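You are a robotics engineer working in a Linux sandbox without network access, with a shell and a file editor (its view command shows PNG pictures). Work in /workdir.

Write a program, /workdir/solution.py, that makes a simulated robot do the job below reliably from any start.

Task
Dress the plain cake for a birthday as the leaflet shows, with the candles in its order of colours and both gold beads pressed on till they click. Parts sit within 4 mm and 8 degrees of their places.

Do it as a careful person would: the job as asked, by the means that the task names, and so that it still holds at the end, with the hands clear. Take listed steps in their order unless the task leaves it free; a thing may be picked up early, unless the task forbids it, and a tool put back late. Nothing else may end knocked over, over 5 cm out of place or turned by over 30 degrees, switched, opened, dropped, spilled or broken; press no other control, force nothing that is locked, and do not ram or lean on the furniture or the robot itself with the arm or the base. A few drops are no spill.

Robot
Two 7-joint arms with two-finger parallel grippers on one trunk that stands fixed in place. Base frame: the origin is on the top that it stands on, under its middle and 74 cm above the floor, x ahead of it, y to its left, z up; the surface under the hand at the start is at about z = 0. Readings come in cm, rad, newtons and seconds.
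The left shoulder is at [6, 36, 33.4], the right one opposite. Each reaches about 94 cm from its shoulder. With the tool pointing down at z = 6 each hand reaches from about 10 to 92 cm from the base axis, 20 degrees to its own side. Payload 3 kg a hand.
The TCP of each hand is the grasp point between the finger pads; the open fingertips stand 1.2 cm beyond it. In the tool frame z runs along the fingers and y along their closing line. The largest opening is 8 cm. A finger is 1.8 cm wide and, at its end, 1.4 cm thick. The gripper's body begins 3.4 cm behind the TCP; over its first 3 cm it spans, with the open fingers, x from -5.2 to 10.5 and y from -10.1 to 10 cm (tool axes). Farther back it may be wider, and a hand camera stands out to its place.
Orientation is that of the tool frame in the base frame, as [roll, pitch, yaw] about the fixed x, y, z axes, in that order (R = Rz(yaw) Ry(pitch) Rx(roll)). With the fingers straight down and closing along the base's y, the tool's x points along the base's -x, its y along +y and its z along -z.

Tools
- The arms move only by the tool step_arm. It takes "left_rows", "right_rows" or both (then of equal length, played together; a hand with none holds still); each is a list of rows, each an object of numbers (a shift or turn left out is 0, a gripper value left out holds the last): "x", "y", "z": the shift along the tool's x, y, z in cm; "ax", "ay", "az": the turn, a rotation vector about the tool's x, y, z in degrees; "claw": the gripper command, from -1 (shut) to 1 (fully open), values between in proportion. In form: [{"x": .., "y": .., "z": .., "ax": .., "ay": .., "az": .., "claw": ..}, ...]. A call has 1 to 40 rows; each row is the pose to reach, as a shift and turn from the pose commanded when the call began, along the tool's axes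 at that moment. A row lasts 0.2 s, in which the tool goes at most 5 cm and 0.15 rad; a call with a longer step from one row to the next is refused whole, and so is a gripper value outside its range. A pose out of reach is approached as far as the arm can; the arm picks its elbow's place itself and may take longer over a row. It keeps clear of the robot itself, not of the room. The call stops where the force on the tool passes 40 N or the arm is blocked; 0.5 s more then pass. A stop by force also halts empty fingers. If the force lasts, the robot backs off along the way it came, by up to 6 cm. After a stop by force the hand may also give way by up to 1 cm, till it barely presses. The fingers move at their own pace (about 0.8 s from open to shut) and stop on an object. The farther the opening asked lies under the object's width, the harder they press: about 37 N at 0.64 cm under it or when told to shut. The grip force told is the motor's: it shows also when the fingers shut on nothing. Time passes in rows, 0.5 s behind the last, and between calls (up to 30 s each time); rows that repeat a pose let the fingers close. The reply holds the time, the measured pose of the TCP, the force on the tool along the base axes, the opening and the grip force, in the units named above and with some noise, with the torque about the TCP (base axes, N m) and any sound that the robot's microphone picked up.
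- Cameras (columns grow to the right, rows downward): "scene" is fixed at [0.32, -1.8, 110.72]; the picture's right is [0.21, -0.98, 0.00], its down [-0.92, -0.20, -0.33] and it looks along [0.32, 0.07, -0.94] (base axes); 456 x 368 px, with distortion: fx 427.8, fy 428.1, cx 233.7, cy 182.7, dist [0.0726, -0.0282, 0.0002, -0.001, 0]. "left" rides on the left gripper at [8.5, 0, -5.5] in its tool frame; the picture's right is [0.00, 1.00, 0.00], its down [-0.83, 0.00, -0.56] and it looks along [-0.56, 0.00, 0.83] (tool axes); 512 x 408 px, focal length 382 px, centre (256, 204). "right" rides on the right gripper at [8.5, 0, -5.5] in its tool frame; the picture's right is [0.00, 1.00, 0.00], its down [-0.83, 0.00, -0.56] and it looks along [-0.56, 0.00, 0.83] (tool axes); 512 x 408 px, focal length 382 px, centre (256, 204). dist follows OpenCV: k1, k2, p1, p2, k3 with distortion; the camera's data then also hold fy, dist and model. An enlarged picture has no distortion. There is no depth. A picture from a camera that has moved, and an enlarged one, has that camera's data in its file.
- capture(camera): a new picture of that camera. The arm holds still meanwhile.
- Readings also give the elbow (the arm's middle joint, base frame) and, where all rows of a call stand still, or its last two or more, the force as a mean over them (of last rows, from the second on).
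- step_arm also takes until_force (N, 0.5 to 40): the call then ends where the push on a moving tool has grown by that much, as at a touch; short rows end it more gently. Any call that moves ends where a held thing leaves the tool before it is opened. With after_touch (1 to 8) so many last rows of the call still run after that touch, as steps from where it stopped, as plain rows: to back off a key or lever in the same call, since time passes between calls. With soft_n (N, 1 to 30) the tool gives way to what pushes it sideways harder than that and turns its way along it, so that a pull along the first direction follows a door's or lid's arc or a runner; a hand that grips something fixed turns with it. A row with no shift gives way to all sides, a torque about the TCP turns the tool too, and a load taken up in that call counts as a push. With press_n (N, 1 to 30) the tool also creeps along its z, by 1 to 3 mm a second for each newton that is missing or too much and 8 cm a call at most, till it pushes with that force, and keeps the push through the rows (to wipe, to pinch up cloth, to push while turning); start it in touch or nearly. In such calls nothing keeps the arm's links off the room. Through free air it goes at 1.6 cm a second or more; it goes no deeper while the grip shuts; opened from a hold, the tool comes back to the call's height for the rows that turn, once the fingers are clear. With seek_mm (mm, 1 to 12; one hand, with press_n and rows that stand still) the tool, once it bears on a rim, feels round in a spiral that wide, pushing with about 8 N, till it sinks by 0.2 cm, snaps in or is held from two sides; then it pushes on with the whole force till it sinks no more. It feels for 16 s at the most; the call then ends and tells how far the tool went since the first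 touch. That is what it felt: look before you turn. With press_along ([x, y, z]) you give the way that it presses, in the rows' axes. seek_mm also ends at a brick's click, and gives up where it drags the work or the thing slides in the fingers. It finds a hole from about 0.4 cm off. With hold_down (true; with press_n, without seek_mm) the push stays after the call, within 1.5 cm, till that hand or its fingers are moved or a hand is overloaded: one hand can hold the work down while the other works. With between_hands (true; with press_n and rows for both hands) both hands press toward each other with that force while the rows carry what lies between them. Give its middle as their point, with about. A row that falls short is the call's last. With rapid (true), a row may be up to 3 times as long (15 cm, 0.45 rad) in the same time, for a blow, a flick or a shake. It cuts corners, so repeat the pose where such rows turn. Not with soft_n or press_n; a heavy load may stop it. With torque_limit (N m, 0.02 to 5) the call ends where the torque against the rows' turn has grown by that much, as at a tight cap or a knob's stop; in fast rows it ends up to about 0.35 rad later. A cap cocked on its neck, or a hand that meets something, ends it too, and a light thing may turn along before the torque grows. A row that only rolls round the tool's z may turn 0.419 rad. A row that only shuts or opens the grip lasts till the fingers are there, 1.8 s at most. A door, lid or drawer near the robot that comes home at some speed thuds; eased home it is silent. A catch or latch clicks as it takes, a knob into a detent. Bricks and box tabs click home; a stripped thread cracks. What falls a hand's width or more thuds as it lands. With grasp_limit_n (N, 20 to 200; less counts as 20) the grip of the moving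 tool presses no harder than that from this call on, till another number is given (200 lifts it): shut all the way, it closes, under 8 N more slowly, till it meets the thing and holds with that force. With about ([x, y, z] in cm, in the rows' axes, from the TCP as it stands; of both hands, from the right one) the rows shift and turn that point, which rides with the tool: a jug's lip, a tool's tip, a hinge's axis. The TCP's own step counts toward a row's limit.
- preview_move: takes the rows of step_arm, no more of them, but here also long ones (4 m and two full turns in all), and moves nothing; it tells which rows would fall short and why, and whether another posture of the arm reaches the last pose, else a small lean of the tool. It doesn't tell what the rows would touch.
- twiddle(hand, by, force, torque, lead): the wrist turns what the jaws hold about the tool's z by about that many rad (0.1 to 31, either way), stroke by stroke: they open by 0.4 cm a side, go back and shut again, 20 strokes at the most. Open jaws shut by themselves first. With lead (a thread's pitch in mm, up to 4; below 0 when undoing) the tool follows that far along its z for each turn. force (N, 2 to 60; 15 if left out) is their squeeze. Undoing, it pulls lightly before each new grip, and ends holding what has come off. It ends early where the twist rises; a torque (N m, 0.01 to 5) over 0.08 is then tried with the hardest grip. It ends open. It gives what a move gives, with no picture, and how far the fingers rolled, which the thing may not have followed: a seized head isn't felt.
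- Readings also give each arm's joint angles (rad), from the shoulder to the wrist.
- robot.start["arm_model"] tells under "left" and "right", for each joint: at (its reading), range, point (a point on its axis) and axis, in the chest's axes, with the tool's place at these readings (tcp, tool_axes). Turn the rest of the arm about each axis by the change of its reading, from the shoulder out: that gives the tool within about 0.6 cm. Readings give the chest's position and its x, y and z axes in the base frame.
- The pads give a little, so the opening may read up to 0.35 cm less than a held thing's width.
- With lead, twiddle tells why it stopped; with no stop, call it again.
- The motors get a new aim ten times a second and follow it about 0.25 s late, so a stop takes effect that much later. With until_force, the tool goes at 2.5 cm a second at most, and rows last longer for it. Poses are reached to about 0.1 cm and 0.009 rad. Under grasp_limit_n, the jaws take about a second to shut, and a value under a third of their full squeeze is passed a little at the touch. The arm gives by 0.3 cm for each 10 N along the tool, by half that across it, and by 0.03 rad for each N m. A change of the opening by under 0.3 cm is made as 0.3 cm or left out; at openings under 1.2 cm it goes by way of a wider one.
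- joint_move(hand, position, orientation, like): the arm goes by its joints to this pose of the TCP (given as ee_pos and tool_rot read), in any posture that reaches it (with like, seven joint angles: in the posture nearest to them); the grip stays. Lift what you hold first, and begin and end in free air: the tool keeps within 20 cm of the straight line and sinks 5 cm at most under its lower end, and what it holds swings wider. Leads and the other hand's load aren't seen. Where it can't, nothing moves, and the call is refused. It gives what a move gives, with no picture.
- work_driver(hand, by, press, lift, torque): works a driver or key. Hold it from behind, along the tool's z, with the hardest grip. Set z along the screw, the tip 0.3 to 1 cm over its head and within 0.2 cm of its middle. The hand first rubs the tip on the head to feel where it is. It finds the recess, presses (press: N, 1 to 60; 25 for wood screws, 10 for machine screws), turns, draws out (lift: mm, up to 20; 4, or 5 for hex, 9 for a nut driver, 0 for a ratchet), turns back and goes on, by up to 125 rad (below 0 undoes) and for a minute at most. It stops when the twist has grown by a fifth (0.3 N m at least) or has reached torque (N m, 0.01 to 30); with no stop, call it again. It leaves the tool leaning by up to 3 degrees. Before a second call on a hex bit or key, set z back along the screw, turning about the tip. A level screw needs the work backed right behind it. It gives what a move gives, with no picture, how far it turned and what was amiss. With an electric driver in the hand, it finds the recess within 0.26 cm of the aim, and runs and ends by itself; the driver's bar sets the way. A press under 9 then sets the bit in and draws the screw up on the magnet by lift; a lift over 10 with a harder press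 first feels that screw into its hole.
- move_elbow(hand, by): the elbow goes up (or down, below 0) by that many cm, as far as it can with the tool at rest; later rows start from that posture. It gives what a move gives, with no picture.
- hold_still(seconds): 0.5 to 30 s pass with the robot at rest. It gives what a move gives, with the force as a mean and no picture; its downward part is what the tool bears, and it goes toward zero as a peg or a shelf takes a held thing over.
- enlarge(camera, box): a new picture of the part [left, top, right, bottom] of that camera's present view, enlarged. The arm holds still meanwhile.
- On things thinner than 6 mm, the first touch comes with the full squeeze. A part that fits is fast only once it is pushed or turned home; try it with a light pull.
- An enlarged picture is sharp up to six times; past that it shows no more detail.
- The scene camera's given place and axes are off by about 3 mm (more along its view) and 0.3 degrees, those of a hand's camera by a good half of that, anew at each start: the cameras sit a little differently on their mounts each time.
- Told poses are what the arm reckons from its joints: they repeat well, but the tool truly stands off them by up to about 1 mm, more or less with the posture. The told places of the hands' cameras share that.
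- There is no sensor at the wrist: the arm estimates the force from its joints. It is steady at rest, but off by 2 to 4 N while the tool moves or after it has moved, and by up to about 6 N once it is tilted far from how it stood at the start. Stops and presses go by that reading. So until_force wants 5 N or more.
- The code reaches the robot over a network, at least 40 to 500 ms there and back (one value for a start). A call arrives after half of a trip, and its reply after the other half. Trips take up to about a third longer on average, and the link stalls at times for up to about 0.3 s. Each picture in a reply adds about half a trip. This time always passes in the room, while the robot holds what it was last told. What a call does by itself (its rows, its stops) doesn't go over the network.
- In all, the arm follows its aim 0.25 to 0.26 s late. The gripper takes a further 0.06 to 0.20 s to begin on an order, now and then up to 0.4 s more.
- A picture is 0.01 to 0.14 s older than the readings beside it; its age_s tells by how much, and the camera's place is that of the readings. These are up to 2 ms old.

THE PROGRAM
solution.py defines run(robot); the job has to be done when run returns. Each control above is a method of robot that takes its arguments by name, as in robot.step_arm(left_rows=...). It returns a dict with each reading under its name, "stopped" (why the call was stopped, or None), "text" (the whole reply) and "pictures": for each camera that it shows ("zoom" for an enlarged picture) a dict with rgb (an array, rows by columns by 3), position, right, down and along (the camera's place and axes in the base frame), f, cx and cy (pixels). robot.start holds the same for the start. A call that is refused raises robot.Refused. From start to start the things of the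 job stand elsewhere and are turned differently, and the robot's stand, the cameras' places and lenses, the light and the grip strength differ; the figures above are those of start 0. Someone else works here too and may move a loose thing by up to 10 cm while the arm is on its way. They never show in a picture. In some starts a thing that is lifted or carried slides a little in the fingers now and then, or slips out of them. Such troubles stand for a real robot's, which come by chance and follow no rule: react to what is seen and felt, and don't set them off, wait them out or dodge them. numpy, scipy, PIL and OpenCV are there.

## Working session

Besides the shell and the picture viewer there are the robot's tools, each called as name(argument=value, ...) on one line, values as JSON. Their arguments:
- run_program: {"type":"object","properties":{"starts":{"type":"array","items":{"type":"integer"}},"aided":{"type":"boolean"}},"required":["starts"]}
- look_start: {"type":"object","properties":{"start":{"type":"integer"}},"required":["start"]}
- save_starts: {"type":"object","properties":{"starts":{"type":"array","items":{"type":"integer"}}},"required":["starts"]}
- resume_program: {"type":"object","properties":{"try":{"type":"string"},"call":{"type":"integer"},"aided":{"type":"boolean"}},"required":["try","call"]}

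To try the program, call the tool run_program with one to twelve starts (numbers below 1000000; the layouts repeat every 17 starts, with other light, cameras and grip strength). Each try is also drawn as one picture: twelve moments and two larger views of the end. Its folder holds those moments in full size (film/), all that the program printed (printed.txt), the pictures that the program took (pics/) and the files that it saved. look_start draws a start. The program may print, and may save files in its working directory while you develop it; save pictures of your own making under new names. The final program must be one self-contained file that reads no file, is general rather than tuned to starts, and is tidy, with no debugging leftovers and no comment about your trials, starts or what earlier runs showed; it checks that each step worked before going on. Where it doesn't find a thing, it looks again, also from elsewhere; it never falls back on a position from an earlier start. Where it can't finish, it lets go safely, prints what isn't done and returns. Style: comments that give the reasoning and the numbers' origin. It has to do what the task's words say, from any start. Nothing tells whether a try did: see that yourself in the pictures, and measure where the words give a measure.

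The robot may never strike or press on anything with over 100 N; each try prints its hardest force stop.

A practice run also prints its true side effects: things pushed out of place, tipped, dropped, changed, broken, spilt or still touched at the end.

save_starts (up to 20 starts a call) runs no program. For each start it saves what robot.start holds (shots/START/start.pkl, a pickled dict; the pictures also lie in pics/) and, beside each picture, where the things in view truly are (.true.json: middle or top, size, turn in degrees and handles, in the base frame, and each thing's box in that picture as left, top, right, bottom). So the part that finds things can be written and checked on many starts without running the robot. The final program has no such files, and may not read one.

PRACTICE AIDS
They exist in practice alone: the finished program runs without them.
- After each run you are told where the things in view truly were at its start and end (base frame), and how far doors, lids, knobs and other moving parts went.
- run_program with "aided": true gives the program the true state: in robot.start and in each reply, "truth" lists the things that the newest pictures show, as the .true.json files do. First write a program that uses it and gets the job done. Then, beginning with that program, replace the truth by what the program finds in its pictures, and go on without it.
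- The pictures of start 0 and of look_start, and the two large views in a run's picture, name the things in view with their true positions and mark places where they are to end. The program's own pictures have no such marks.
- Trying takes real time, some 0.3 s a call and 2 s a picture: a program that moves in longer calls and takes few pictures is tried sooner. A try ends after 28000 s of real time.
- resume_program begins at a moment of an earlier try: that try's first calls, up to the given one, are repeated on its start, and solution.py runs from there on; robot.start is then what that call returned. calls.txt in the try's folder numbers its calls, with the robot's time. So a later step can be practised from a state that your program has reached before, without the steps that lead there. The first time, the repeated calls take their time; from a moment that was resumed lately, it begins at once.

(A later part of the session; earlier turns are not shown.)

```bash
cd /workdir; cat src/p8_job.py | tail -n +331
```

```text
        part.estimate, start = giver.held.moved(giver.tool).loosened(0.1), taker.tool
        try:
            for short, stray in ((2, (0.4, 8 * DEG)), (0, None)):
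                view = taker.picture(apply(part.estimate.T, part.kind.shape.box), 1)
                if not part.follow(view, [giver.screen()], stray):
                    raise Trouble(f'the {part.kind.name} is not to be seen in the other hand')
                giver.held = part.estimate.moved(inverse(giver.tool))
                target = aim(start, part.kind, part.estimate.T, grip.held)
                if hand_world(giver.tool, giver.opening).hand_room(target[None], grip.opening, 1).min() <= 0:
                    raise Trouble('the hands need a new plan')
                taker.reach(target @ pose(-EZ * short), guard=12)
            taker.shut_on(part, grip)
        except Trouble:
            taker.open_to(grip.opening)
            taker.glide(start)
            giver.rest()
            raise
        giver.let_go(giver.grip.opening)
        giver.glide(giver.tool @ pose(-EZ * BACK), 1.0)
        self.travel(giver, parked_joints(giver.side), make_room=False)

    def lay_down(self, arm, stance):
        self.travel(arm, stance.joints)
        # The guard ends the way down if the part meets the table early.
        arm.reach(shifted(stance.tool, EZ * stance.rise))
        arm.glide(stance.tool, 0.2, guard=6)
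        self.check_load(arm)
        self.scene.parts.append(arm.let_go(for_leaving(arm.grip).opening))
        arm.withdraw(stance)

    def look_ahead(self, arm, place, marks, stray=None):
        """Measures the held part, and the things that fix its place, in one picture. Tells whether they are there."""
        shape = place.kind.shape
        points = np.vstack([place.mouths(self.scene), apply(arm.tool @ arm.held.T, shape.box)])
        view = arm.picture(points, 1.5) if place.on else arm.picture()
        if not self.see_load(arm, view, self.scene.screens()):
            raise Trouble(f'the {place.kind.name} is not to be seen in the hand')
        return all([mark.follow(view, self.scene.screens(mark) + [(shape, arm.tool @ arm.held.T)], stray)
                    for mark in marks])

    def sight_place(self, arm, place, stance):
        """Finds a place exactly, from high enough for the held part not to hide it."""
        for under in place.on:
            under.part.estimate = under.expected(self.scene, 0.03)
        # A slanting camera may have to come lower to show the place at all.
        if not arm.outlook().shows(arm.outlook().project(place.mouths(self.scene)), 40).all():
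            arm.reach(shifted(stance.tool, EZ * stance.rise))
        start, asides = arm.tool, [0]
        if place.kind is BANNER:
            # The camera looks along the banner, which hides the poles unless the hand steps aside.
            world = self.scene.world()
            asides = [y for y in (3.5, -3.5) if world.hand_room((start @ pose(EY * y))[None], 1, 2).min() > 1] or [0]
        for y, stray in zip(asides, (NUDGED, None)):
            if y:
                arm.reach(start @ pose(EY * y))
            if not self.look_ahead(arm, place, place.marks(self.scene), stray) and stray:
                self.cake_in_doubt = True
                raise Trouble('its place is not where it was')

    def line_up(self, arm, place, stance):
        """Brings the part to 4 mm over its place. Returns the tool's pose at home."""
        kind = place.kind
        self.sight_place(arm, place, stance)
        # One camera tells least well how far off the part is, so a second and third try allow for that either way.
        ahead = unit((arm.tool @ MOUNT)[:3, 2] * (1, 1, 0)) * (0, 0.15, -0.15)[arm.setbacks - 1]
        for count, gap in enumerate((2.0, 0.4, 0.4, 0.4)):
            if count > 1:
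                self.look_ahead(arm, place, [] if place.on else place.marks(self.scene))
            home = shifted(aim(stance.tool, kind, place.goal(self.scene), arm.held.T), ahead)
            self.keep_to_plan(arm, shifted(home, EZ * kind.slide), stance, for_leaving(arm.grip).opening)
            over = shifted(home, EZ * (kind.entry + gap))
            miss = (over - arm.tool) @ arm.held.T[:, 3]
            if count > 1 and norm(miss[:2]) < 0.05 and abs(miss[2]) < 0.2:
                break
            arm.reach(over, 1.0)
        return home

    def press_bead(self, arm, home):
        """Pushes the bead down its pole a millimetre at a time till it clicks, which takes 25 N at the most."""
        idle, start, clicks, pushed = arm.force[2], arm.tool, arm.clicks, 0
        while arm.clicks == clicks and arm.force[2] - idle < 32 and pushed < 3.6:
            step = 0.12 if arm.force[2] - idle > 4 or arm.tool[2, 3] < home[2, 3] + 0.6 else 0.25
            arm.glide(shifted(arm.tool, -EZ * step))
            pushed += step
            # A push that builds up while the bead is still high means that it sits on the pole's end.
            if arm.force[2] - idle > 8 and arm.tool[2, 3] > home[2, 3] + BEAD.entry - 0.3:
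                break
        # Pressed all the way down, it is home even if the click was not heard.
        bottomed = arm.force[2] - idle >= 32 and abs(arm.tool[2, 3] - home[2, 3]) < 0.25
        # The arm is a spring: it is eased back before the fingers open.
        arm.rise(max(pushed - (start[2, 3] - arm.tool[2, 3]), 0))
        return bottomed or arm.clicks > clicks

    def push_home(self, arm, kind, home):
        """Lowers a loosely fitting part, the first bit slowly. Once it is well in, it may slide the rest by itself."""
        idle = arm.force[2]
        for left, step, guard in ((kind.entry - 0.5, 0.08, 6), (kind.slide, 0.25, 8)):
            if arm.glide(shifted(home, EZ * left), step, guard)['stopped']:
                break
        return arm.tool[2, 3] - home[2, 3] < 0.5 * kind.entry and arm.force[2] - idle < 10

    def insert(self, arm, place, stance):
        self.travel(arm, stance.joints)
        kind, part = place.kind, arm.part
        try:
            home = self.line_up(arm, place, stance)
            went_in = self.press_bead(arm, home) if kind is BEAD else self.push_home(arm, kind, home)
            # A part that has slipped out this close to its place may well have slid into it.
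            if not went_in and not arm.has_lost():
                raise Trouble('it did not go in')
            part.clicked = went_in and kind is BEAD
            self.scene.parts.append(arm.let_go(for_leaving(arm.grip).opening))
        finally:
            arm.withdraw(stance)
        view = arm.picture(apply(place.goal(self.scene), kind.shape.box), 1.5)
        if not self.sits(view, part, place) and not part.clicked:
            raise Trouble('it is not seen to sit right')
        place.part, part.place = part, place

    def sits(self, view, part, place):
        part.estimate = place.expected(self.scene, 0.2)
        return (part.follow(view, self.scene.screens(part), (0.4, 3 * DEG)) and place.holds(self.scene, part)
                and not place.is_bare(self.scene, view))

    def fill(self, place):
        """Gets one place filled, deciding anew after each step from what is known then."""
        self.shunned, troubles = [], []
        for _ in range(self.ROUNDS):
            try:
                self.advance(place)
                troubles.clear()
            except (Trouble, np.linalg.LinAlgError) as trouble:
                print(f'{place.name}: {trouble}')
                troubles.append(str(trouble))
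            # The same trouble five times running will not go away; it may once other parts are out of the way.
            if place.part or troubles[-5:].count(troubles and troubles[-1]) == 5:
                break
        self.empty_hands()

    def advance(self, place):
        for arm in self.arms.values():
            if arm.part:
                arm.rest()
                self.check_load(arm)
        if self.cake_in_doubt:
            self.cake_in_doubt = False
            self.find_cake_again()
        arm = next((arm for arm in self.arms.values() if arm.part), None)
        if arm is None:
            for board, T in list(self.scene.boards.items()):
                if board.kind is place.kind and (place.kind, place.colour) in self.missing():
                    self.find_board(T[:3, 3])
            if (place.kind, place.colour) in self.missing():
                self.search_everywhere(self.last_seen)
            parts = [part for part in self.scene.parts
                     if not part.place and (part.kind, part.colour) == (place.kind, place.colour)]
            if not parts:
                self.refuted.clear()
                raise Trouble('it cannot be found')
            goal = place.goal(self.scene)[:3, 3]
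            part = min(parts, key=lambda part: norm(part.estimate.centre - goal) + 8 * part.failures)
            part.failures += 1
            return self.pick(part, place)
        planner = Planner(self.scene, arm.part, place.goal(self.scene), self.shunned)
        grip = arm.grip._replace(held=arm.held.T)
        arm.setbacks += 1
        if arm.setbacks <= 3 and (stance := planner.placing(arm.side, grip)):
            self.shunned.append((arm.side, stance.tool))
            self.insert(arm, place, stance)
        elif arm.setbacks <= 3 and (meeting := planner.handing_over(arm.side, grip)):
            self.hand_over(arm, meeting)
        elif stance := planner.laying_down(arm.side, grip) or planner.laying_down(arm.side, grip, anyhow=True):
            self.lay_down(arm, stance)
        else:
            raise Trouble('there is no way on with this grip')

    def empty_hands(self):
        """Puts down what is still held: at an open place if there is a way, or else gently straight below."""
        for arm in self.arms.values():
            if arm.part:
                planner = Planner(self.scene, arm.part, None, [])
                with contextlib.suppress(Trouble):
                    if stance := planner.laying_down(arm.side, arm.grip._replace(held=arm.held.T), anyhow=True):
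                        self.lay_down(arm, stance)
            if arm.part:
                drop = arm.tool[2, 3] - self.scene.surface(arm.tool[:3, 3])[2]
                arm.glide(shifted(arm.tool, -EZ * drop), 1.0, guard=6)
                self.scene.parts.append(arm.let_go(arm.grip.opening))
                arm.rise(10)

    # ------------------------------------------------------------ the whole

    def lay_out(self, colours):
        """The places in the leaflet's order. The arc is filled from its middle, where fingers have the least room."""
        poles = [Place(f'{side} pole', POLE, hole=hole) for side, hole in zip(('left', 'right'), POLE_HOLES)]
        banner = Place('banner', BANNER, on=poles)
        beads = [Place(f'bead on the {pole.name}', BEAD, on=[pole], after=[banner]) for pole in poles]
        holders = [Place(f'holder {i + 1}', HOLDER, hole=hole) for i, hole in enumerate(HOLDER_HOLES)]
        candles = [Place(f'{colour} candle', CANDLE, colour, on=[holder]) for colour, holder in zip(colours, holders)]
        self.places = [*poles, banner, *beads] + [row[i] for row in (holders, candles) for i in (2, 1, 3, 0, 4)]

    def inspect(self):
        """Looks at the work from up to four sides. A part that none of them shows in its place is to be done again."""
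        doubtful = [place for place in self.places if place.part]
        for facing in (np.pi, 2, -2, None):
            if not doubtful:
                return
            middle = self.scene.cake.estimate.centre + EZ * 5
            arm = self.go_look(middle, 34, (45, 35, 55), facing)
            view = arm.picture([middle], 12)
            doubtful = [place for place in doubtful if not self.sits(view, place.part, place)]
            if len(doubtful) > len(self.places) / 2:
                self.find_cake_again()
        # What carries a part that is seen to sit right must sit right itself.
        for place in doubtful[::-1]:
            if not any(place in other.needs and other.part for other in self.places):
                place.part.place = None
                place.part = None

    def dress_cake(self):
        for arm in self.arms.values():
            arm.rise(14)
        self.lay_out(self.find_leaflet())
        self.survey()
        self.search_everywhere()
        for _ in range(3):
            for place in self.places:
                if not place.part and all(other.part for other in place.needs):
                    self.fill(place)
            self.inspect()
            if all(place.part for place in self.places):
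                return

    def finish(self):
        """Lets go of everything, clears the hands and tells what is not done."""
        with contextlib.suppress(Trouble):
            self.empty_hands()
        for arm in self.arms.values():
            with contextlib.suppress(Trouble):
                self.travel(arm, parked_joints(arm.side), make_room=False)
        undone = [place.name for place in self.places if not place.part] if self.places else ['everything']
        print('Not done: ' + ', '.join(undone) if undone else 'The cake is dressed.')


def run(robot):
    job = Job(robot)
    try:
        job.dress_cake()
    except Trouble as trouble:
        print('Stopped:', trouble)
    finally:
        job.finish()
```

```bash
cd /workdir; cat src/p1_base.py src/p3_body.py
```

```text
import contextlib
import functools
import itertools
import re
from typing import NamedTuple

import cv2
import numpy as np
from scipy.optimize import linear_sum_assignment
from scipy.spatial.transform import Rotation

# ---------------------------------------------------------------- geometry
# Lengths are in cm, angles in rad unless written with DEG. A pose is a 4 x 4 matrix.

DEG = np.pi / 180
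EX, EY, EZ = np.eye(3)
norm = np.linalg.norm


class Trouble(Exception):
    """A step did not work out; the caller looks again and tries anew."""


class Blocked(Trouble):
    """An arm could not get to, or past, a posture."""

    def __init__(self, side, joints):
        super().__init__(f'the {side} arm cannot get there')
        self.side, self.joints = side, joints


def unit(v):
    v = np.asarray(v, float)
    return v / (norm(v, axis=-1, keepdims=True) + 1e-12)


def turn(vector):
    return Rotation.from_rotvec(vector).as_matrix()


def turn_z(angle):
    c, s, o = np.cos(angle), np.sin(angle), np.zeros(np.shape(angle))
    return np.stack([c, -s, o, s, c, o, o, o, o + 1], -1).reshape(np.shape(angle) + (3, 3))


def turn_y(angle):
    c, s, o = np.cos(angle), np.sin(angle), np.zeros(np.shape(angle))
    return np.stack([c, o, s, o, o + 1, o, -s, o, c], -1).reshape(np.shape(angle) + (3, 3))


def pose(position=(0, 0, 0), rotation=np.eye(3)):
    position, rotation = np.asarray(position, float), np.asarray(rotation, float)
    out = np.zeros(np.broadcast_shapes(position.shape[:-1], rotation.shape[:-2]) + (4, 4))
    out[..., :3, :3], out[..., :3, 3], out[..., 3, 3] = rotation, position, 1
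    return out


def inverse(T):
    back = np.swapaxes(T[..., :3, :3], -1, -2)
    return pose(-(back @ T[..., :3, 3:])[..., 0], back)


def apply(T, points):
    """Points (n x 3, or one) moved by a pose or by a stack of poses."""
    points = np.asarray(points, float)
    if points.ndim == 1:
        return T[..., :3, :3] @ points + T[..., :3, 3]
    return points @ np.swapaxes(T[..., :3, :3], -1, -2) + T[..., None, :3, 3]


def shifted(T, by):
    out = np.array(T)
    out[..., :3, 3] += by
    return out


def angle_between(a, b):
    return np.arccos(np.clip(np.sum(unit(a) * unit(b), -1), -1, 1))


def direction(azimuth, from_up):
    return np.array([np.cos(azimuth) * np.sin(from_up), np.sin(azimuth) * np.sin(from_up), np.cos(from_up)])


def corners(low, high):
    return np.array(list(itertools.product(*zip(low, high))), float)


def along_line(a, b, step):
    """Points from a to b, at most step apart."""
    return np.linspace(a, b, int(np.ceil(norm(np.subtract(b, a)) / step)) + 1)


# ---------------------------------------------------------------- the robot's body
# The links and ranges are those of robot.start["arm_model"], written for the right arm with all joints at zero.
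# The left arm is the same with its four rolling joints counted the other way round.

SHOULDER = {'left': np.array([6, 36, 33.39]), 'right': np.array([6, -36, 33.39])}
OTHER = {'left': 'right', 'right': 'left'}
SENSE = {'left': np.array([-1, 1, -1, 1, -1, 1, -1]), 'right': np.ones(7)}
UPPER_ARM, FOREARM, WRIST = np.array([[8.25, 0, 31.6], [-8.25, 0, 38.4], [-8.8, 0, 20.7]])
# Joint 4 stops short of the stretched arm, and joints 2, 3 and 5 short of postures that bring the arm near itself.
LOWEST, HIGHEST = np.array([[-2.862, -0.95, -1.5, 0.6, -2.4, -0.576, -3.648],
                            [2.862, 1.728, 1.5, 3.037, 2.4, 3.124, 2.077]])
# Balls (x, y, z, radius) that enclose the three links, each from its first joint.
LINK_BALLS = [np.array(balls, float) for balls in (
    [(0, 0, 23, 7), (4, 0, 28, 7.5)],
    [(0, 0, 0, 9), (-8.25, 0, 10, 7), (-8.25, 0, 19, 7), (-8.25, 0, 28, 7.5)],
    [(0, 5, 0, 7), (0, -5, 0, 7), (-8.8, 0, -1, 6), (-8.8, 0, 5, 5.5)])]

# The hand as boxes in the tool frame, mirrored in y: lowest corner, highest corner, whether it moves with the
# finger (then y counts from the pad), and the margin kept round it, which grows with the distance from the TCP.
HAND = np.array([
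    (-0.9, 0, -0.9, 0.9, 1.45, 1.2, 1, 0),          # fingertip, with the pad as its inner face
    (-1.05, 0.75, -3.5, 1.05, 2.65, -0.6, 1, 0.1),  # finger
    (-2.4, 0, -5, 2.4, 10.2, -3.4, 0, 0.3),         # body, in three slices
    (-2.8, 0, -7, 2.8, 10.2, -5, 0, 0.3),
    (-3.2, 0, -10.5, 3.2, 10.2, -7, 0, 0.3),
    (-5.2, 0, -7.9, -3.1, 1.65, -4.3, 0, 0.2),      # box on its back
    (2.4, 0, -10, 8, 1.2, -5.5, 0, 0.4),            # camera's stalk
    (7.4, 0, -8.2, 9.4, 1.3, -4.85, 0, 0.25),       # camera, which leans, in two steps
    (9.4, 0, -8.2, 10.65, 1.3, -5.9, 0, 0.25),
    (-4.6, 0, -17, 4.6, 9.5, -10.5, 0, 0.8)])       # last link
PAD_LOW, PAD_HIGH = HAND[0, [0, 2]], HAND[0, [3, 5]]
PADS = EZ * 0.3     # the middle of the pads, about which a held part turns

# The hand's camera as told (x right, y down, z ahead), and the slope of half its picture's height.
CAMERA_LEAN = np.arctan2(0.5625, 0.8268)
MOUNT = pose((8.51, 0, -5.555), turn_y(-CAMERA_LEAN) @ turn_z(np.pi / 2))
HALF_VIEW = np.array([256, 204]) / 382


def tool_rotation(yaw, pitch):
    """Fingers down, closing line level. At yaw 0 the camera is on the robot's side; pitch lowers the camera."""
    return turn_z(yaw) @ turn_y(np.pi - np.asarray(pitch))


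def hand_outline():
    """Points along the edges of the hand's boxes: rows of x, y, z, the finger's side (or 0) and the margin."""
    rows = []
    for box in HAND:
        ends = corners(box[:3] if box[6] else box[:3] - EY * box[4], box[3:6])
        lines = [along_line(a, b, 0.7 if box[6] else 2.2) for a, b in itertools.combinations(ends, 2)
                 if np.count_nonzero(a != b) == 1]
        points = np.unique(np.vstack(lines), axis=0)
        rows += [[x, y * side, z, box[6] * side, box[7]] for x, y, z in points for side in (1, -1)[:1 + int(box[6])]]
    return np.array(rows, np.float32)


HAND_OUTLINE = hand_outline()
FINGERTIPS, HAND_BODY = HAND_OUTLINE[:, 4] == 0, HAND_OUTLINE[:, 3] == 0


def hand_boxes(opening):
    boxes = []
    for box in HAND:
        if box[6]:
            low, high = box[:3] + EY * opening / 2, box[3:6] + EY * opening / 2
            boxes += [(low, high), (low - EY * (low[1] + high[1]), high - EY * (low[1] + high[1]))]
        else:
            boxes.append((box[:3] - EY * box[4], box[3:6]))
    return boxes


def room_to_hand(points, openings, boxes=HAND):
    """How far points (... x n x 3, in the tool frame) are from the hand and its margins."""
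    x, y, z = np.moveaxis(points, -1, 0)
    room = np.full(x.shape, np.inf, x.dtype)
    for box in boxes.astype(x.dtype):
        gaps = (np.maximum(np.maximum(box[i] - v, v - box[i + 3]), 0)
                for i, v in enumerate((x, np.abs(y) - box[6] * openings / 2, z)))
        room = np.minimum(room, np.sqrt(sum(gap * gap for gap in gaps)) - box[7])
    return room


def room_to_shoulders(points):
    """The robot refuses to bring a hand's body nearer than this, by height, to the upright through a shoulder."""
    least = np.interp(points[..., 2], (13, 17, 22, 27, 40, 46), (10.2, 9, 9, 11, 11, 0))
    return np.hypot(points[..., 0] - SHOULDER['left'][0], np.abs(points[..., 1]) - SHOULDER['left'][1]) - least


def moved_balls(T, balls):
    centres = apply(T, balls[:, :3])
    return np.concatenate([centres, np.broadcast_to(balls[:, 3:], centres.shape[:-1] + (1,))], -1)


def forward(side, joints):
    """The tool's poses and the balls round the arm at these joint angles."""
    q = np.moveaxis(joints * SENSE[side], -1, 0)
    upper = pose(SHOULDER[side], turn_z(q[0]) @ turn_y(q[1]) @ turn_z(q[2]))
    fore = upper @ pose(UPPER_ARM, turn_y(q[3]))
    wrist = fore @ pose(FOREARM, turn_z(q[4]) @ turn_y(q[5]))
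    balls = np.concatenate([moved_balls(T, b) for T, b in zip((upper, fore, wrist), LINK_BALLS)], -2)
    return wrist @ pose(WRIST, turn_z(q[6])), balls


def apart(side, a, b):
    """How far any part of an arm in one posture is from where it is in another."""
    tools, balls = forward(side, np.array([a, b]))
    points = np.concatenate([balls[..., :3], apply(tools, [10 * EX, 10 * EY, -10 * EY])], 1)
    return norm(points[0] - points[1], axis=1).max()


def postures(side, tools, count):
    """For each tool pose, joint angles that reach it and their costs (inf where there are none).

    The arm has one joint to spare, so the last one is stepped through count values and the rest follow in closed form.
    """
    q7 = np.linspace(LOWEST[6], HIGHEST[6], count) * SENSE[side][6]
    R6 = tools[..., None, :3, :3] @ turn_z(-q7)
    to_wrist = tools[..., None, :3, 3] - R6 @ WRIST - SHOULDER[side]
    seen = np.einsum('...ij,...i->...j', R6, to_wrist)
    a, b, span = norm(UPPER_ARM), norm(FOREARM), norm(to_wrist, axis=-1)
    with np.errstate(invalid='ignore'):
        q4 = np.arccos((span ** 2 - a * a - b * b) / (2 * a * b)) + np.arcsin(8.25 / a) + np.arcsin(8.25 / b)
        folded = turn_y(-q4) @ UPPER_ARM + FOREARM
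        roll = np.arcsin(-seen[..., 1] / folded[..., 0])
    # The robot keeps a wrist some 25 cm, and the last link some 21 cm, off the other arm's shoulder.
    near = ((to_wrist + SHOULDER[side], 28), (tools[..., None, :3, 3] - 18 * tools[..., None, :3, 2], 25))
    crossing = sum(0.5 * np.maximum(least - norm(point - SHOULDER[OTHER[side]], axis=-1), 0) for point, least in near)
    found = []
    for q5 in (roll, np.copysign(np.pi, roll) - roll):
        q6 = np.arctan2(folded[..., 0] * np.cos(q5), folded[..., 2]) - np.arctan2(seen[..., 0], seen[..., 2])
        R3 = R6 @ turn_y(-q6) @ turn_z(-q5) @ turn_y(-q4)
        way = np.where(R3[..., 2, 0] < 0, 1, -1)
        q1, q3 = (np.arctan2(way * y, way * x) for y, x in ((R3[..., 1, 2], R3[..., 0, 2]),
                                                            (R3[..., 2, 1], -R3[..., 2, 0])))
        q2 = way * np.arccos(np.clip(R3[..., 2, 2], -1, 1))
        q = np.stack([q1, q2, q3, q4, q5, (q6 + 1.8) % (2 * np.pi) - 1.8, q7 + 0 * q1], -1) * SENSE[side]
        spare = np.minimum(q - LOWEST, HIGHEST - q)
        # Far from the stops, little twisted, the elbow high and the wrist well off the shoulder.
        cost = (0.06 / np.maximum(spare, 0.01)).sum(-1) + 0.08 * (q1 ** 2 + q3 ** 2 + q5 ** 2)
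        cost += 0.02 * (a - R3[..., 2, :] @ UPPER_ARM) + 0.05 * np.maximum(32 - span, 0) * (1 + q5 ** 2)
        found.append((q, np.where((spare > 0.08).all(-1) & (span > 22), cost + crossing, np.inf)))
    return np.concatenate([q for q, _ in found], -2), np.concatenate([cost for _, cost in found], -1)


def posture_costs(side, tools):
    """The cost of the best posture for each tool pose; nearly equal poses are worked out once."""
    keys = np.round(tools[:, :3].reshape(-1, 12) / np.tile([0.05, 0.05, 0.05, 3], 3))
    _, first, index = np.unique(keys, axis=0, return_index=True, return_inverse=True)
    return postures(side, tools[first], 48)[1].min(-1)[index.ravel()]


def posture_near(side, tool, joints):
    """The posture for a tool pose that lies nearest to these joint angles, or None."""
    q, cost = postures(side, tool, 300)
    q, cost = q[np.isfinite(cost)], cost[np.isfinite(cost)]
    return q[np.argmin(norm(q - joints, axis=1) + 0.1 * cost)] if len(q) else None


class Prism:
    """A box with rounded upright edges; with the full radius, a cylinder."""

    def __init__(self, T, low, high, radius=0.0):
        self.middle = T @ pose(np.add(low, high) / 2)
        self.back = inverse(self.middle).astype(np.float32)
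        self.half, self.radius = np.subtract(high, low).astype(np.float32) / 2, radius
        ends = apply(T, corners(low, high))
        self.low, self.high = ends.min(0), ends.max(0)

    def distance(self, points):
        """Less than 0 inside."""
        def from_corner(a, b):
            return np.hypot(np.maximum(a, 0), np.maximum(b, 0)) + np.minimum(np.maximum(a, b), 0)

        x, y, z = (np.abs(points @ self.back[:3, :3].T + self.back[:3, 3]) - self.half).T
        return from_corner(from_corner(x + self.radius, y + self.radius) - self.radius, z)


class World:
    """What is in the way: the table (z = 0), prisms, balls, and the (side, posture) pairs that the robot has refused.

    Rooms are told up to a cap.
    """

    def __init__(self, prisms=(), balls=(), barred=()):
        self.prisms, self.balls, self.barred = list(prisms), np.reshape(balls, (-1, 4)), list(barred)

    def __add__(self, other):
        return World(self.prisms + other.prisms, np.vstack([self.balls, other.balls]), self.barred + other.barred)

    def off_barred(self, side, joints):
        """How far (rad) postures are from each barred one of that arm."""
        return norm(joints[..., None, :] - np.reshape([q for s, q in self.barred if s == side], (-1, 7)), axis=-1)

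    def allows(self, side, joints):
        return (self.off_barred(side, joints) > 0.5).all(-1)

    def room_to_prisms(self, points, cap):
        flat = points.reshape(-1, 3)
        room, low, high = np.minimum(flat[:, 2], cap), flat.min(0) - cap, flat.max(0) + cap
        for prism in self.prisms:
            if (prism.low < high).all() and (prism.high > low).all():
                near = np.flatnonzero(flat[:, 2] < prism.high[2] + cap)
                room[near] = np.minimum(room[near], prism.distance(flat[near]))
        return room.reshape(points.shape[:-1])

    def room(self, points, cap):
        """How far points are from everything."""
        to_balls = norm(points[..., None, :] - self.balls[:, :3], axis=-1) - self.balls[:, 3]
        return np.minimum(self.room_to_prisms(points, cap), to_balls.min(-1, initial=cap))

    def ball_room(self, balls, cap):
        return (self.room(balls[..., :3], cap + balls[..., 3].max()) - balls[..., 3]).min(-1)

    def hand_room(self, tools, openings, cap):
        """For each tool pose: the room between fingertips and surfaces, and that everywhere else."""
        tools, rooms = tools.astype(np.float32), np.full((2, len(tools)), -9.0)
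        openings = np.broadcast_to(openings, len(tools)).astype(np.float32)[:, None]
        heights = tools[:, 2, :3] @ HAND_OUTLINE[:, :3].T + tools[:, 2, 3:]
        heights += tools[:, 2, 1:2] * openings / 2 * HAND_OUTLINE[:, 3]
        above = np.flatnonzero(heights.min(1) > -0.4)
        for i in np.array_split(above, len(above) // 200 + 1) if len(above) else ():
            points = apply(tools[i], HAND_OUTLINE[:, :3])
            points += (tools[i, :3, 1] * openings[i] / 2)[:, None] * HAND_OUTLINE[:, 3:4]
            room = self.room_to_prisms(points, cap + 1) - HAND_OUTLINE[:, 4]
            gaps = np.maximum(points.min((0, 1)) - self.balls[:, :3], self.balls[:, :3] - points.max((0, 1)))
            balls = self.balls[gaps.max(1) < self.balls[:, 3] + cap + 1].astype(np.float32)
            to_balls = room_to_hand(apply(inverse(tools[i]).astype(np.float32), balls[:, :3]), openings[i])
            rooms[0, i] = room[:, FINGERTIPS].min(1)
            rooms[1, i] = np.min([room[:, ~FINGERTIPS].min(1), (to_balls - balls[:, 3]).min(1, initial=cap),
                                  room_to_shoulders(points[:, HAND_BODY]).min(1)], 0)
        return np.minimum(rooms, cap)

    def in_sight(self, eye, point, beyond):
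        """Whether the line from the eye is free up to that far before the point."""
        return self.room(along_line(point + unit(eye - point) * beyond, eye, 0.5), 1).min() > 0.2


def hand_world(tool, opening):
    return World([Prism(tool, low, high) for low, high in hand_boxes(opening)])
```

```bash
cd /workdir; cat src/p5_arm.py; cat v/g4.py; cat v/h1.py; cat dev/cases.py
```

```text
# ---------------------------------------------------------------- one arm

# Edges of the fully open finger on the +y side that its camera sees, in the tool frame.
FINGER_EDGES = [np.array(chain) for chain in (
    [(0.73, 5.48, 1.05), (0.73, 5.01, 1.05), (0.58, 4, 1.14), (0.26, 4, 1.16)],
    [(-0.2, 4, 1.16), (-0.52, 4.01, 1.16), (-0.72, 4, 1.05), (-0.87, 4, 0.82), (-0.89, 4, 0.5)],
    [(-0.88, 4, 0.05), (-0.88, 4.01, -0.59)],
    [(0.87, 4.94, 0.81), (0.88, 4.94, -0.57)],
    [(0.88, 5.42, 0.78), (0.87, 5.44, -0.34)])]
FINGERS = Shape((0, 0, 0), 0.06, 0.08, chains=FINGER_EDGES + [chain * (1, -1, 1) for chain in FINGER_EDGES])


class Arm:
    """One arm with its gripper and camera."""

    def __init__(self, robot, side):
        self.robot, self.side = robot, side
        self.part = self.grip = self.held = None     # what it carries, how, and its estimate in the tool frame
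        self.setbacks = 0                            # steps that have failed in this grip
        self.down = EZ                               # which way was down, in the tool frame, as the fingers shut
        self.clicks = 0                              # how many have been heard during its calls
        self.mount, self.finger_views = MOUNT, []
        self.read(robot.start)
        self.plain = self.view_of(robot.start['pictures'][side])
        self.calibrate(self.plain)

    def read(self, reply):
        def reading(name):
            return np.array(reply[f'{self.side}_{name}'], float)
        self.tool = pose(reading('ee_pos'), Rotation.from_euler('xyz', reading('tool_rot')).as_matrix())
        self.joints, self.force, self.opening = reading('joint angles'), reading('wrist_force'), reading('gripper_width')
        return reply

    def call(self, control, **arguments):
        try:
            reply = control(**arguments)
        except self.robot.Refused as refusal:
            raise Trouble(f'the {self.side} arm refused: {refusal}') from refusal
        self.clicks += bool(re.search(r'heard.*(snap|click)', reply['text']))
        return self.read(reply)

    def rest(self):
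        return self.call(self.robot.hold_still, seconds=0.5)

    def joint_move(self, joints):
        """Returns the reply, or None if the robot refuses."""
        tool = forward(self.side, joints)[0]
        with contextlib.suppress(Trouble):
            return self.call(self.robot.joint_move, hand=self.side, like=joints.tolist(), position=tool[:3, 3].tolist(),
                             orientation=Rotation.from_matrix(tool[:3, :3]).as_euler('xyz').tolist())
        return None

    def swing(self, joints):
        """To these joint angles, through free air. A way that is refused as a whole is tried in halves."""
        start, reply = self.joints, self.joint_move(joints)
        if reply is None and apart(self.side, start, joints) > 12:
            self.swing((start + joints) / 2)
            return self.swing(joints)
        # Rows may come closer to the robot itself than a move by the joints, but the arm then picks its own posture.
        reply = reply or self.glide(forward(self.side, joints)[0], guard=12)
        if 'left the tool' in (reply['stopped'] or ''):
            raise Trouble(f'the {self.side} hand has lost hold')
        if reply['stopped']:
            joints = self.joints
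            self.joint_move(start)
        if reply['stopped'] or apart(self.side, self.joints, joints) > 4:
            raise Blocked(self.side, joints)

    def is_at(self, tool):
        return norm(apply(self.tool - tool, 8 * np.eye(3)), axis=1).max() < 0.8

    def glide(self, target, step=2.0, guard=None):
        """Straight to a pose, step cm a row, stopping at guard N. Returns the reply.

        The rows count from the commanded pose but are worked out from the measured one, so the arm's lag cancels.
        """
        change = inverse(self.tool) @ target
        move = np.concatenate([change[:3, 3], Rotation.from_matrix(change[:3, :3]).as_rotvec() / DEG])
        count = int(np.clip(np.ceil(max(norm(move[:3]) / step, norm(move[3:]) / 4)), 1, 39))
        rows = [dict(zip(('x', 'y', 'z', 'ax', 'ay', 'az'), (move * min(i / count, 1)).tolist()))
                for i in range(1, count + 2)]
        limit = {'until_force': guard} if guard else {}
        return self.call(self.robot.step_arm, **{f'{self.side}_rows': rows}, **limit)

    def reach(self, target, step=2.0, guard=10):
        """The same, where nothing should be in the way."""
        reply = self.glide(target, step, guard)
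        if reply['stopped'] or norm(self.tool[:3, 3] - target[:3, 3]) > 0.3:
            raise Trouble(f'the {self.side} hand fell short')

    def rise(self, height):
        self.glide(shifted(self.tool, EZ * height), 1.0)

    def withdraw(self, stance):
        """Back to free air by the planned way, from wherever on that way the hand is."""
        below = stance.tool[2, 3] + stance.rise - self.tool[2, 3]
        if below > 0:
            self.rise(below)
        self.glide(shifted(self.tool, stance.away * max(1 + min(below, 0) / (stance.away[2] + 1e-9), 0)))

    def open_to(self, opening):
        if abs(opening - self.opening) > 0.15:
            self.call(self.robot.step_arm, **{f'{self.side}_rows': [{'claw': float(opening) / 4 - 1}] * 2})

    def shut_on(self, part, grip):
        """Shuts the fingers and tells by their opening whether they hold the part as planned."""
        self.call(self.robot.step_arm, **{f'{self.side}_rows': [{'claw': -1.0}] * 3}, grasp_limit_n=part.kind.squeeze)
        if grip.rough:
            grip = grip._replace(held=part.kind.centred(grip.held), width=max(self.opening, 0.5))
        # The pads give, so the opening may read up to 0.35 cm less than the part's width.
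        if not -min(0.35, grip.width / 2) < self.opening - grip.width < 0.25:
            raise Trouble(f'the fingers did not close on the {part.kind.name} as planned')
        # The pads leave it free only to shift between them and to turn about their closing line.
        self.part, self.grip, self.setbacks, self.down = part, grip, 0, -self.tool[2, :3]
        self.held = Estimate.about(part.kind.shape, grip.held, (0.06, 0.02, 0.06),
                                   np.array([0.5, part.kind.swivel, 0.5]) * DEG, PADS)

    def slides(self):
        """Guesses at how the part may have slid: by its weight at the pick or now, or pushed back; and swivelled."""
        held, swivel = self.held, self.part.kind.swivel * DEG
        for down, far, step in itertools.product((self.down, -self.tool[2, :3]), (-0.7, 0, 0.7, 1.4), range(-4, 5)):
            way = down * (1, 0, 1)
            T = pose(PADS + way * far, turn_y(3.3 * step * swivel)) @ shifted(held.T, -PADS)
            guess = Estimate.about(held.shape, T, (0.08, 0.02, 0.08), (0.5 * DEG, 1.7 * swivel, 0.5 * DEG), PADS)
            guess.spread = np.column_stack([guess.spread, np.append(0.3 * way, np.zeros(3))])
            yield guess.loosened(0.005).favoured(-0.2 * abs(far) - 0.05 * abs(step))

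    def let_go(self, opening):
        """Opens the fingers and returns the part, placed where it was."""
        part, self.part = self.part, None
        part.estimate = self.held.moved(self.tool)
        self.open_to(opening)
        return part

    def has_lost(self):
        return self.part is not None and self.opening < self.grip.width / 2

    def load_balls(self):
        return moved_balls(self.held.T, self.part.kind.balls) if self.part else np.zeros((0, 4))

    def body(self):
        """The arm as something in the other arm's way."""
        balls = np.vstack([forward(self.side, self.joints)[1], moved_balls(self.tool, self.load_balls())])
        return hand_world(self.tool, self.opening) + World(balls=balls)

    def screen(self):
        return Shape((0, 0, -5), 1, 1, [Block(*box) for box in hand_boxes(self.opening)[:8]]), self.tool

    def view_of(self, picture):
        axes = Rotation.from_matrix(np.column_stack([picture[k] for k in ('right', 'down', 'along')])).as_matrix()
        # The camera's told place is a steadier reading of the tool's than ee_pos.
        self.tool = pose(picture['position'], axes) @ inverse(MOUNT)
        return View(picture['rgb'], self.tool @ self.mount, picture['f'], (picture['cx'] - 0.5, picture['cy'] - 0.5),
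                    [self.screen()])

    def outlook(self):
        """The camera as it stands now, for working out what it would show."""
        return View(self.plain.rgb, self.tool @ self.mount, self.plain.f, self.plain.middle)

    def picture(self, points=None, margin=0.0):
        """A new view; enlarged round the points, with that margin in cm, where this gains detail."""
        if points is not None:
            plain = self.outlook()
            pixels, border = plain.project(points), margin * plain.pixels_per_cm(np.mean(points, 0))
            low, high = (np.clip(p, 0, plain.size) for p in (pixels.min(0) - border, pixels.max(0) + border))
            size = plain.size * max(((high - low) / plain.size).max(), 1 / 5)
            if size[0] < 0.8 * plain.size[0]:
                low = np.clip((low + high - size) / 2, 0, plain.size - size)
                box = np.round([*low, *(low + size)]).astype(int).tolist()
                return self.view_of(self.robot.enlarge(camera=self.side, box=box)['pictures']['zoom'])
        return self.view_of(self.robot.capture(camera=self.side)['pictures'][self.side])

    def calibrate(self, view):
        """Finds how the camera sits on its mount from the open fingers in this and earlier plain views."""
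        if self.opening < 7.9 or len(self.finger_views) >= 4:
            return
        own = View(view.rgb, MOUNT, view.f, view.middle)
        # The camera may sit 6 mm off its told place, more than the edges are apart, so many guesses are tried.
        guesses = [Estimate.about(FINGERS, pose((x, 0, z)), 0.15, 0.25 * DEG)
                   for x, z in itertools.product(np.linspace(-0.6, 0.6, 5), repeat=2)]
        fit = max(best_fits(guesses, own, len(guesses)), key=lambda fit: fit.support)
        # Laid on the wrong edges, the model gets a support of about a half.
        if fit.support > 0.64:
            self.finger_views.append(own)
            self.mount = inverse(Estimate.about(FINGERS, fit.T, 0.15, 0.25 * DEG).fitted(self.finger_views).T) @ MOUNT


import sys; sys.path.insert(0,'/workdir/dev')
from why import *
c=case('032_start4','picking',994)
job,part,pl=setup(c); T=job.scene.grounded(part)
for it in range(5):
    t0=time.time(); grips=pl.roomy_grips(T); picks=Stances(pl.world,BEAD,T,grips,1.5); print('draw %.1fs'%(time.time()-t0))
    for s, g in cheapest(np.array([picks.costs[side][:, 0] + grips.cost for side in SHOULDER])):
        side, grip = list(SHOULDER)[s], grips.at(g)
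        shut = grip._replace(held=BEAD.centred(grip.held))
        pushed = apply(picks.tools[g, 0] @ np.linspace(grip.held, shut.held, 4), BEAD.skin)
        touching = (pl.world.room(pushed + EZ * 0.15, 1) <= 0).mean(1)
        st=picks.best(side,g)
        print(side,desc(picks.tools[g,0]),grip.held[:3,3],touching,st and (st.rise,st.away),st and bool(pl.laying_down(side,shut)))
import sys; sys.path.insert(0,'/workdir/dev')
from why import *
for c in cases('03*',['advance']):
    if c['n']>115 or c['place']!='right pole': continue
    job,side,part,g0,place=holding(c); out=[]
    for far in (0,1,2.3):
        held=g0.held@pose(-EZ*far); grip=g0._replace(held=held); pl=Planner(job.scene,part,place.goal(job.scene),[])
        out.append('%s %s %s %s'%('s%.1f'%sight_costs(POLE,held[None],0)[0],'P' if pl.placing(side,grip) else '-','H' if far>2 and pl.handing_over(side,grip) else '-','L' if far>2 and pl.laying_down(side,grip,True) else '-'))
    print(c['run'],c['n'],g0.held[:3,3],'a%.0f'%(angle_between(g0.held[:3,2],-EZ)/DEG),out,len(pl.open_places))
from lib import *
import glob,types
KINDS={k.name:k for k in (POLE,BANNER,BEAD,HOLDER,CANDLE)}
def cases(pattern='*',what=None):
    for f in sorted(glob.glob('/workdir/data/C%s.pkl'%pattern)):
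        for c in pickle.load(open(f,'rb')):
            c['run']=f.split('/C')[-1][:-4]
            if what is None or c['what'] in what: yield c
def case(run,what,n): return next(c for c in cases(run,[what]) if c['n']>=n)
def shape_of(k):
    if isinstance(k,int): return BOARDS[k].shape
    if isinstance(k,str): return globals()[k].shape if k.lower() in KINDS else globals()[k]
    return Shape((0,0,-5),1,1,[Block(*b) for b in k])
def screens_of(l): return [(shape_of(k),T) for k,T in l]
def view_of(v): return View(cv2.imread(v['file'])[:,:,::-1].copy(),v['camera'],v['f'],v['middle'],screens_of(v['screens']))
def job_of(d):
    sc=Scene((0.3,-1.8,110.7)); sc.leaflet=Estimate.about(LEAFLET,d['leaflet'],.1,.01); sc.cake=Thing(Estimate.about(cake_top(),d['cake'],.05,.005),EZ); sc.tray=d['tray']
    sc.boards={BOARDS[i]:T for i,T in d['boards'].items()}; sc.barred=[b for b in d['barred'] if isinstance(b,tuple) and np.shape(b[1])==(7,)]
    job=Job.__new__(Job); job.scene=sc; job.lay_out(CANDLE_COLOURS); job.shunned=[]
    for k,c,T,r,pl,origin,crowded,failures in d['parts']:
        p=Part(KINDS[k],c,Estimate.about(KINDS[k].shape,T,.05,.01),r); p.origin,p.crowded,p.failures=origin,crowded,failures; sc.parts.append(p)
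        for q in job.places:
            if q.name==pl: q.part,p.place=p,q
    return job
def nearest(truth,c): return min((t for t in truth if 'centre' in t),key=lambda t:norm(np.array(t['centre'])-c))

def holding(c):
    """job, side, part, grip (held as measured), place of an 'advance' case"""
    job=job_of(c['scene']); side,a=next((s,a) for s,a in c['scene']['arms'].items() if a['part']); k,col,origin,crowded=a['part']
    part=Part(KINDS[k],col,Estimate.about(KINDS[k].shape,origin,.05,.01)); part.crowded=crowded
    return job,side,part,Grip(*a['grip'])._replace(held=a['held']),next(p for p in job.places if p.name==c['place'])
```

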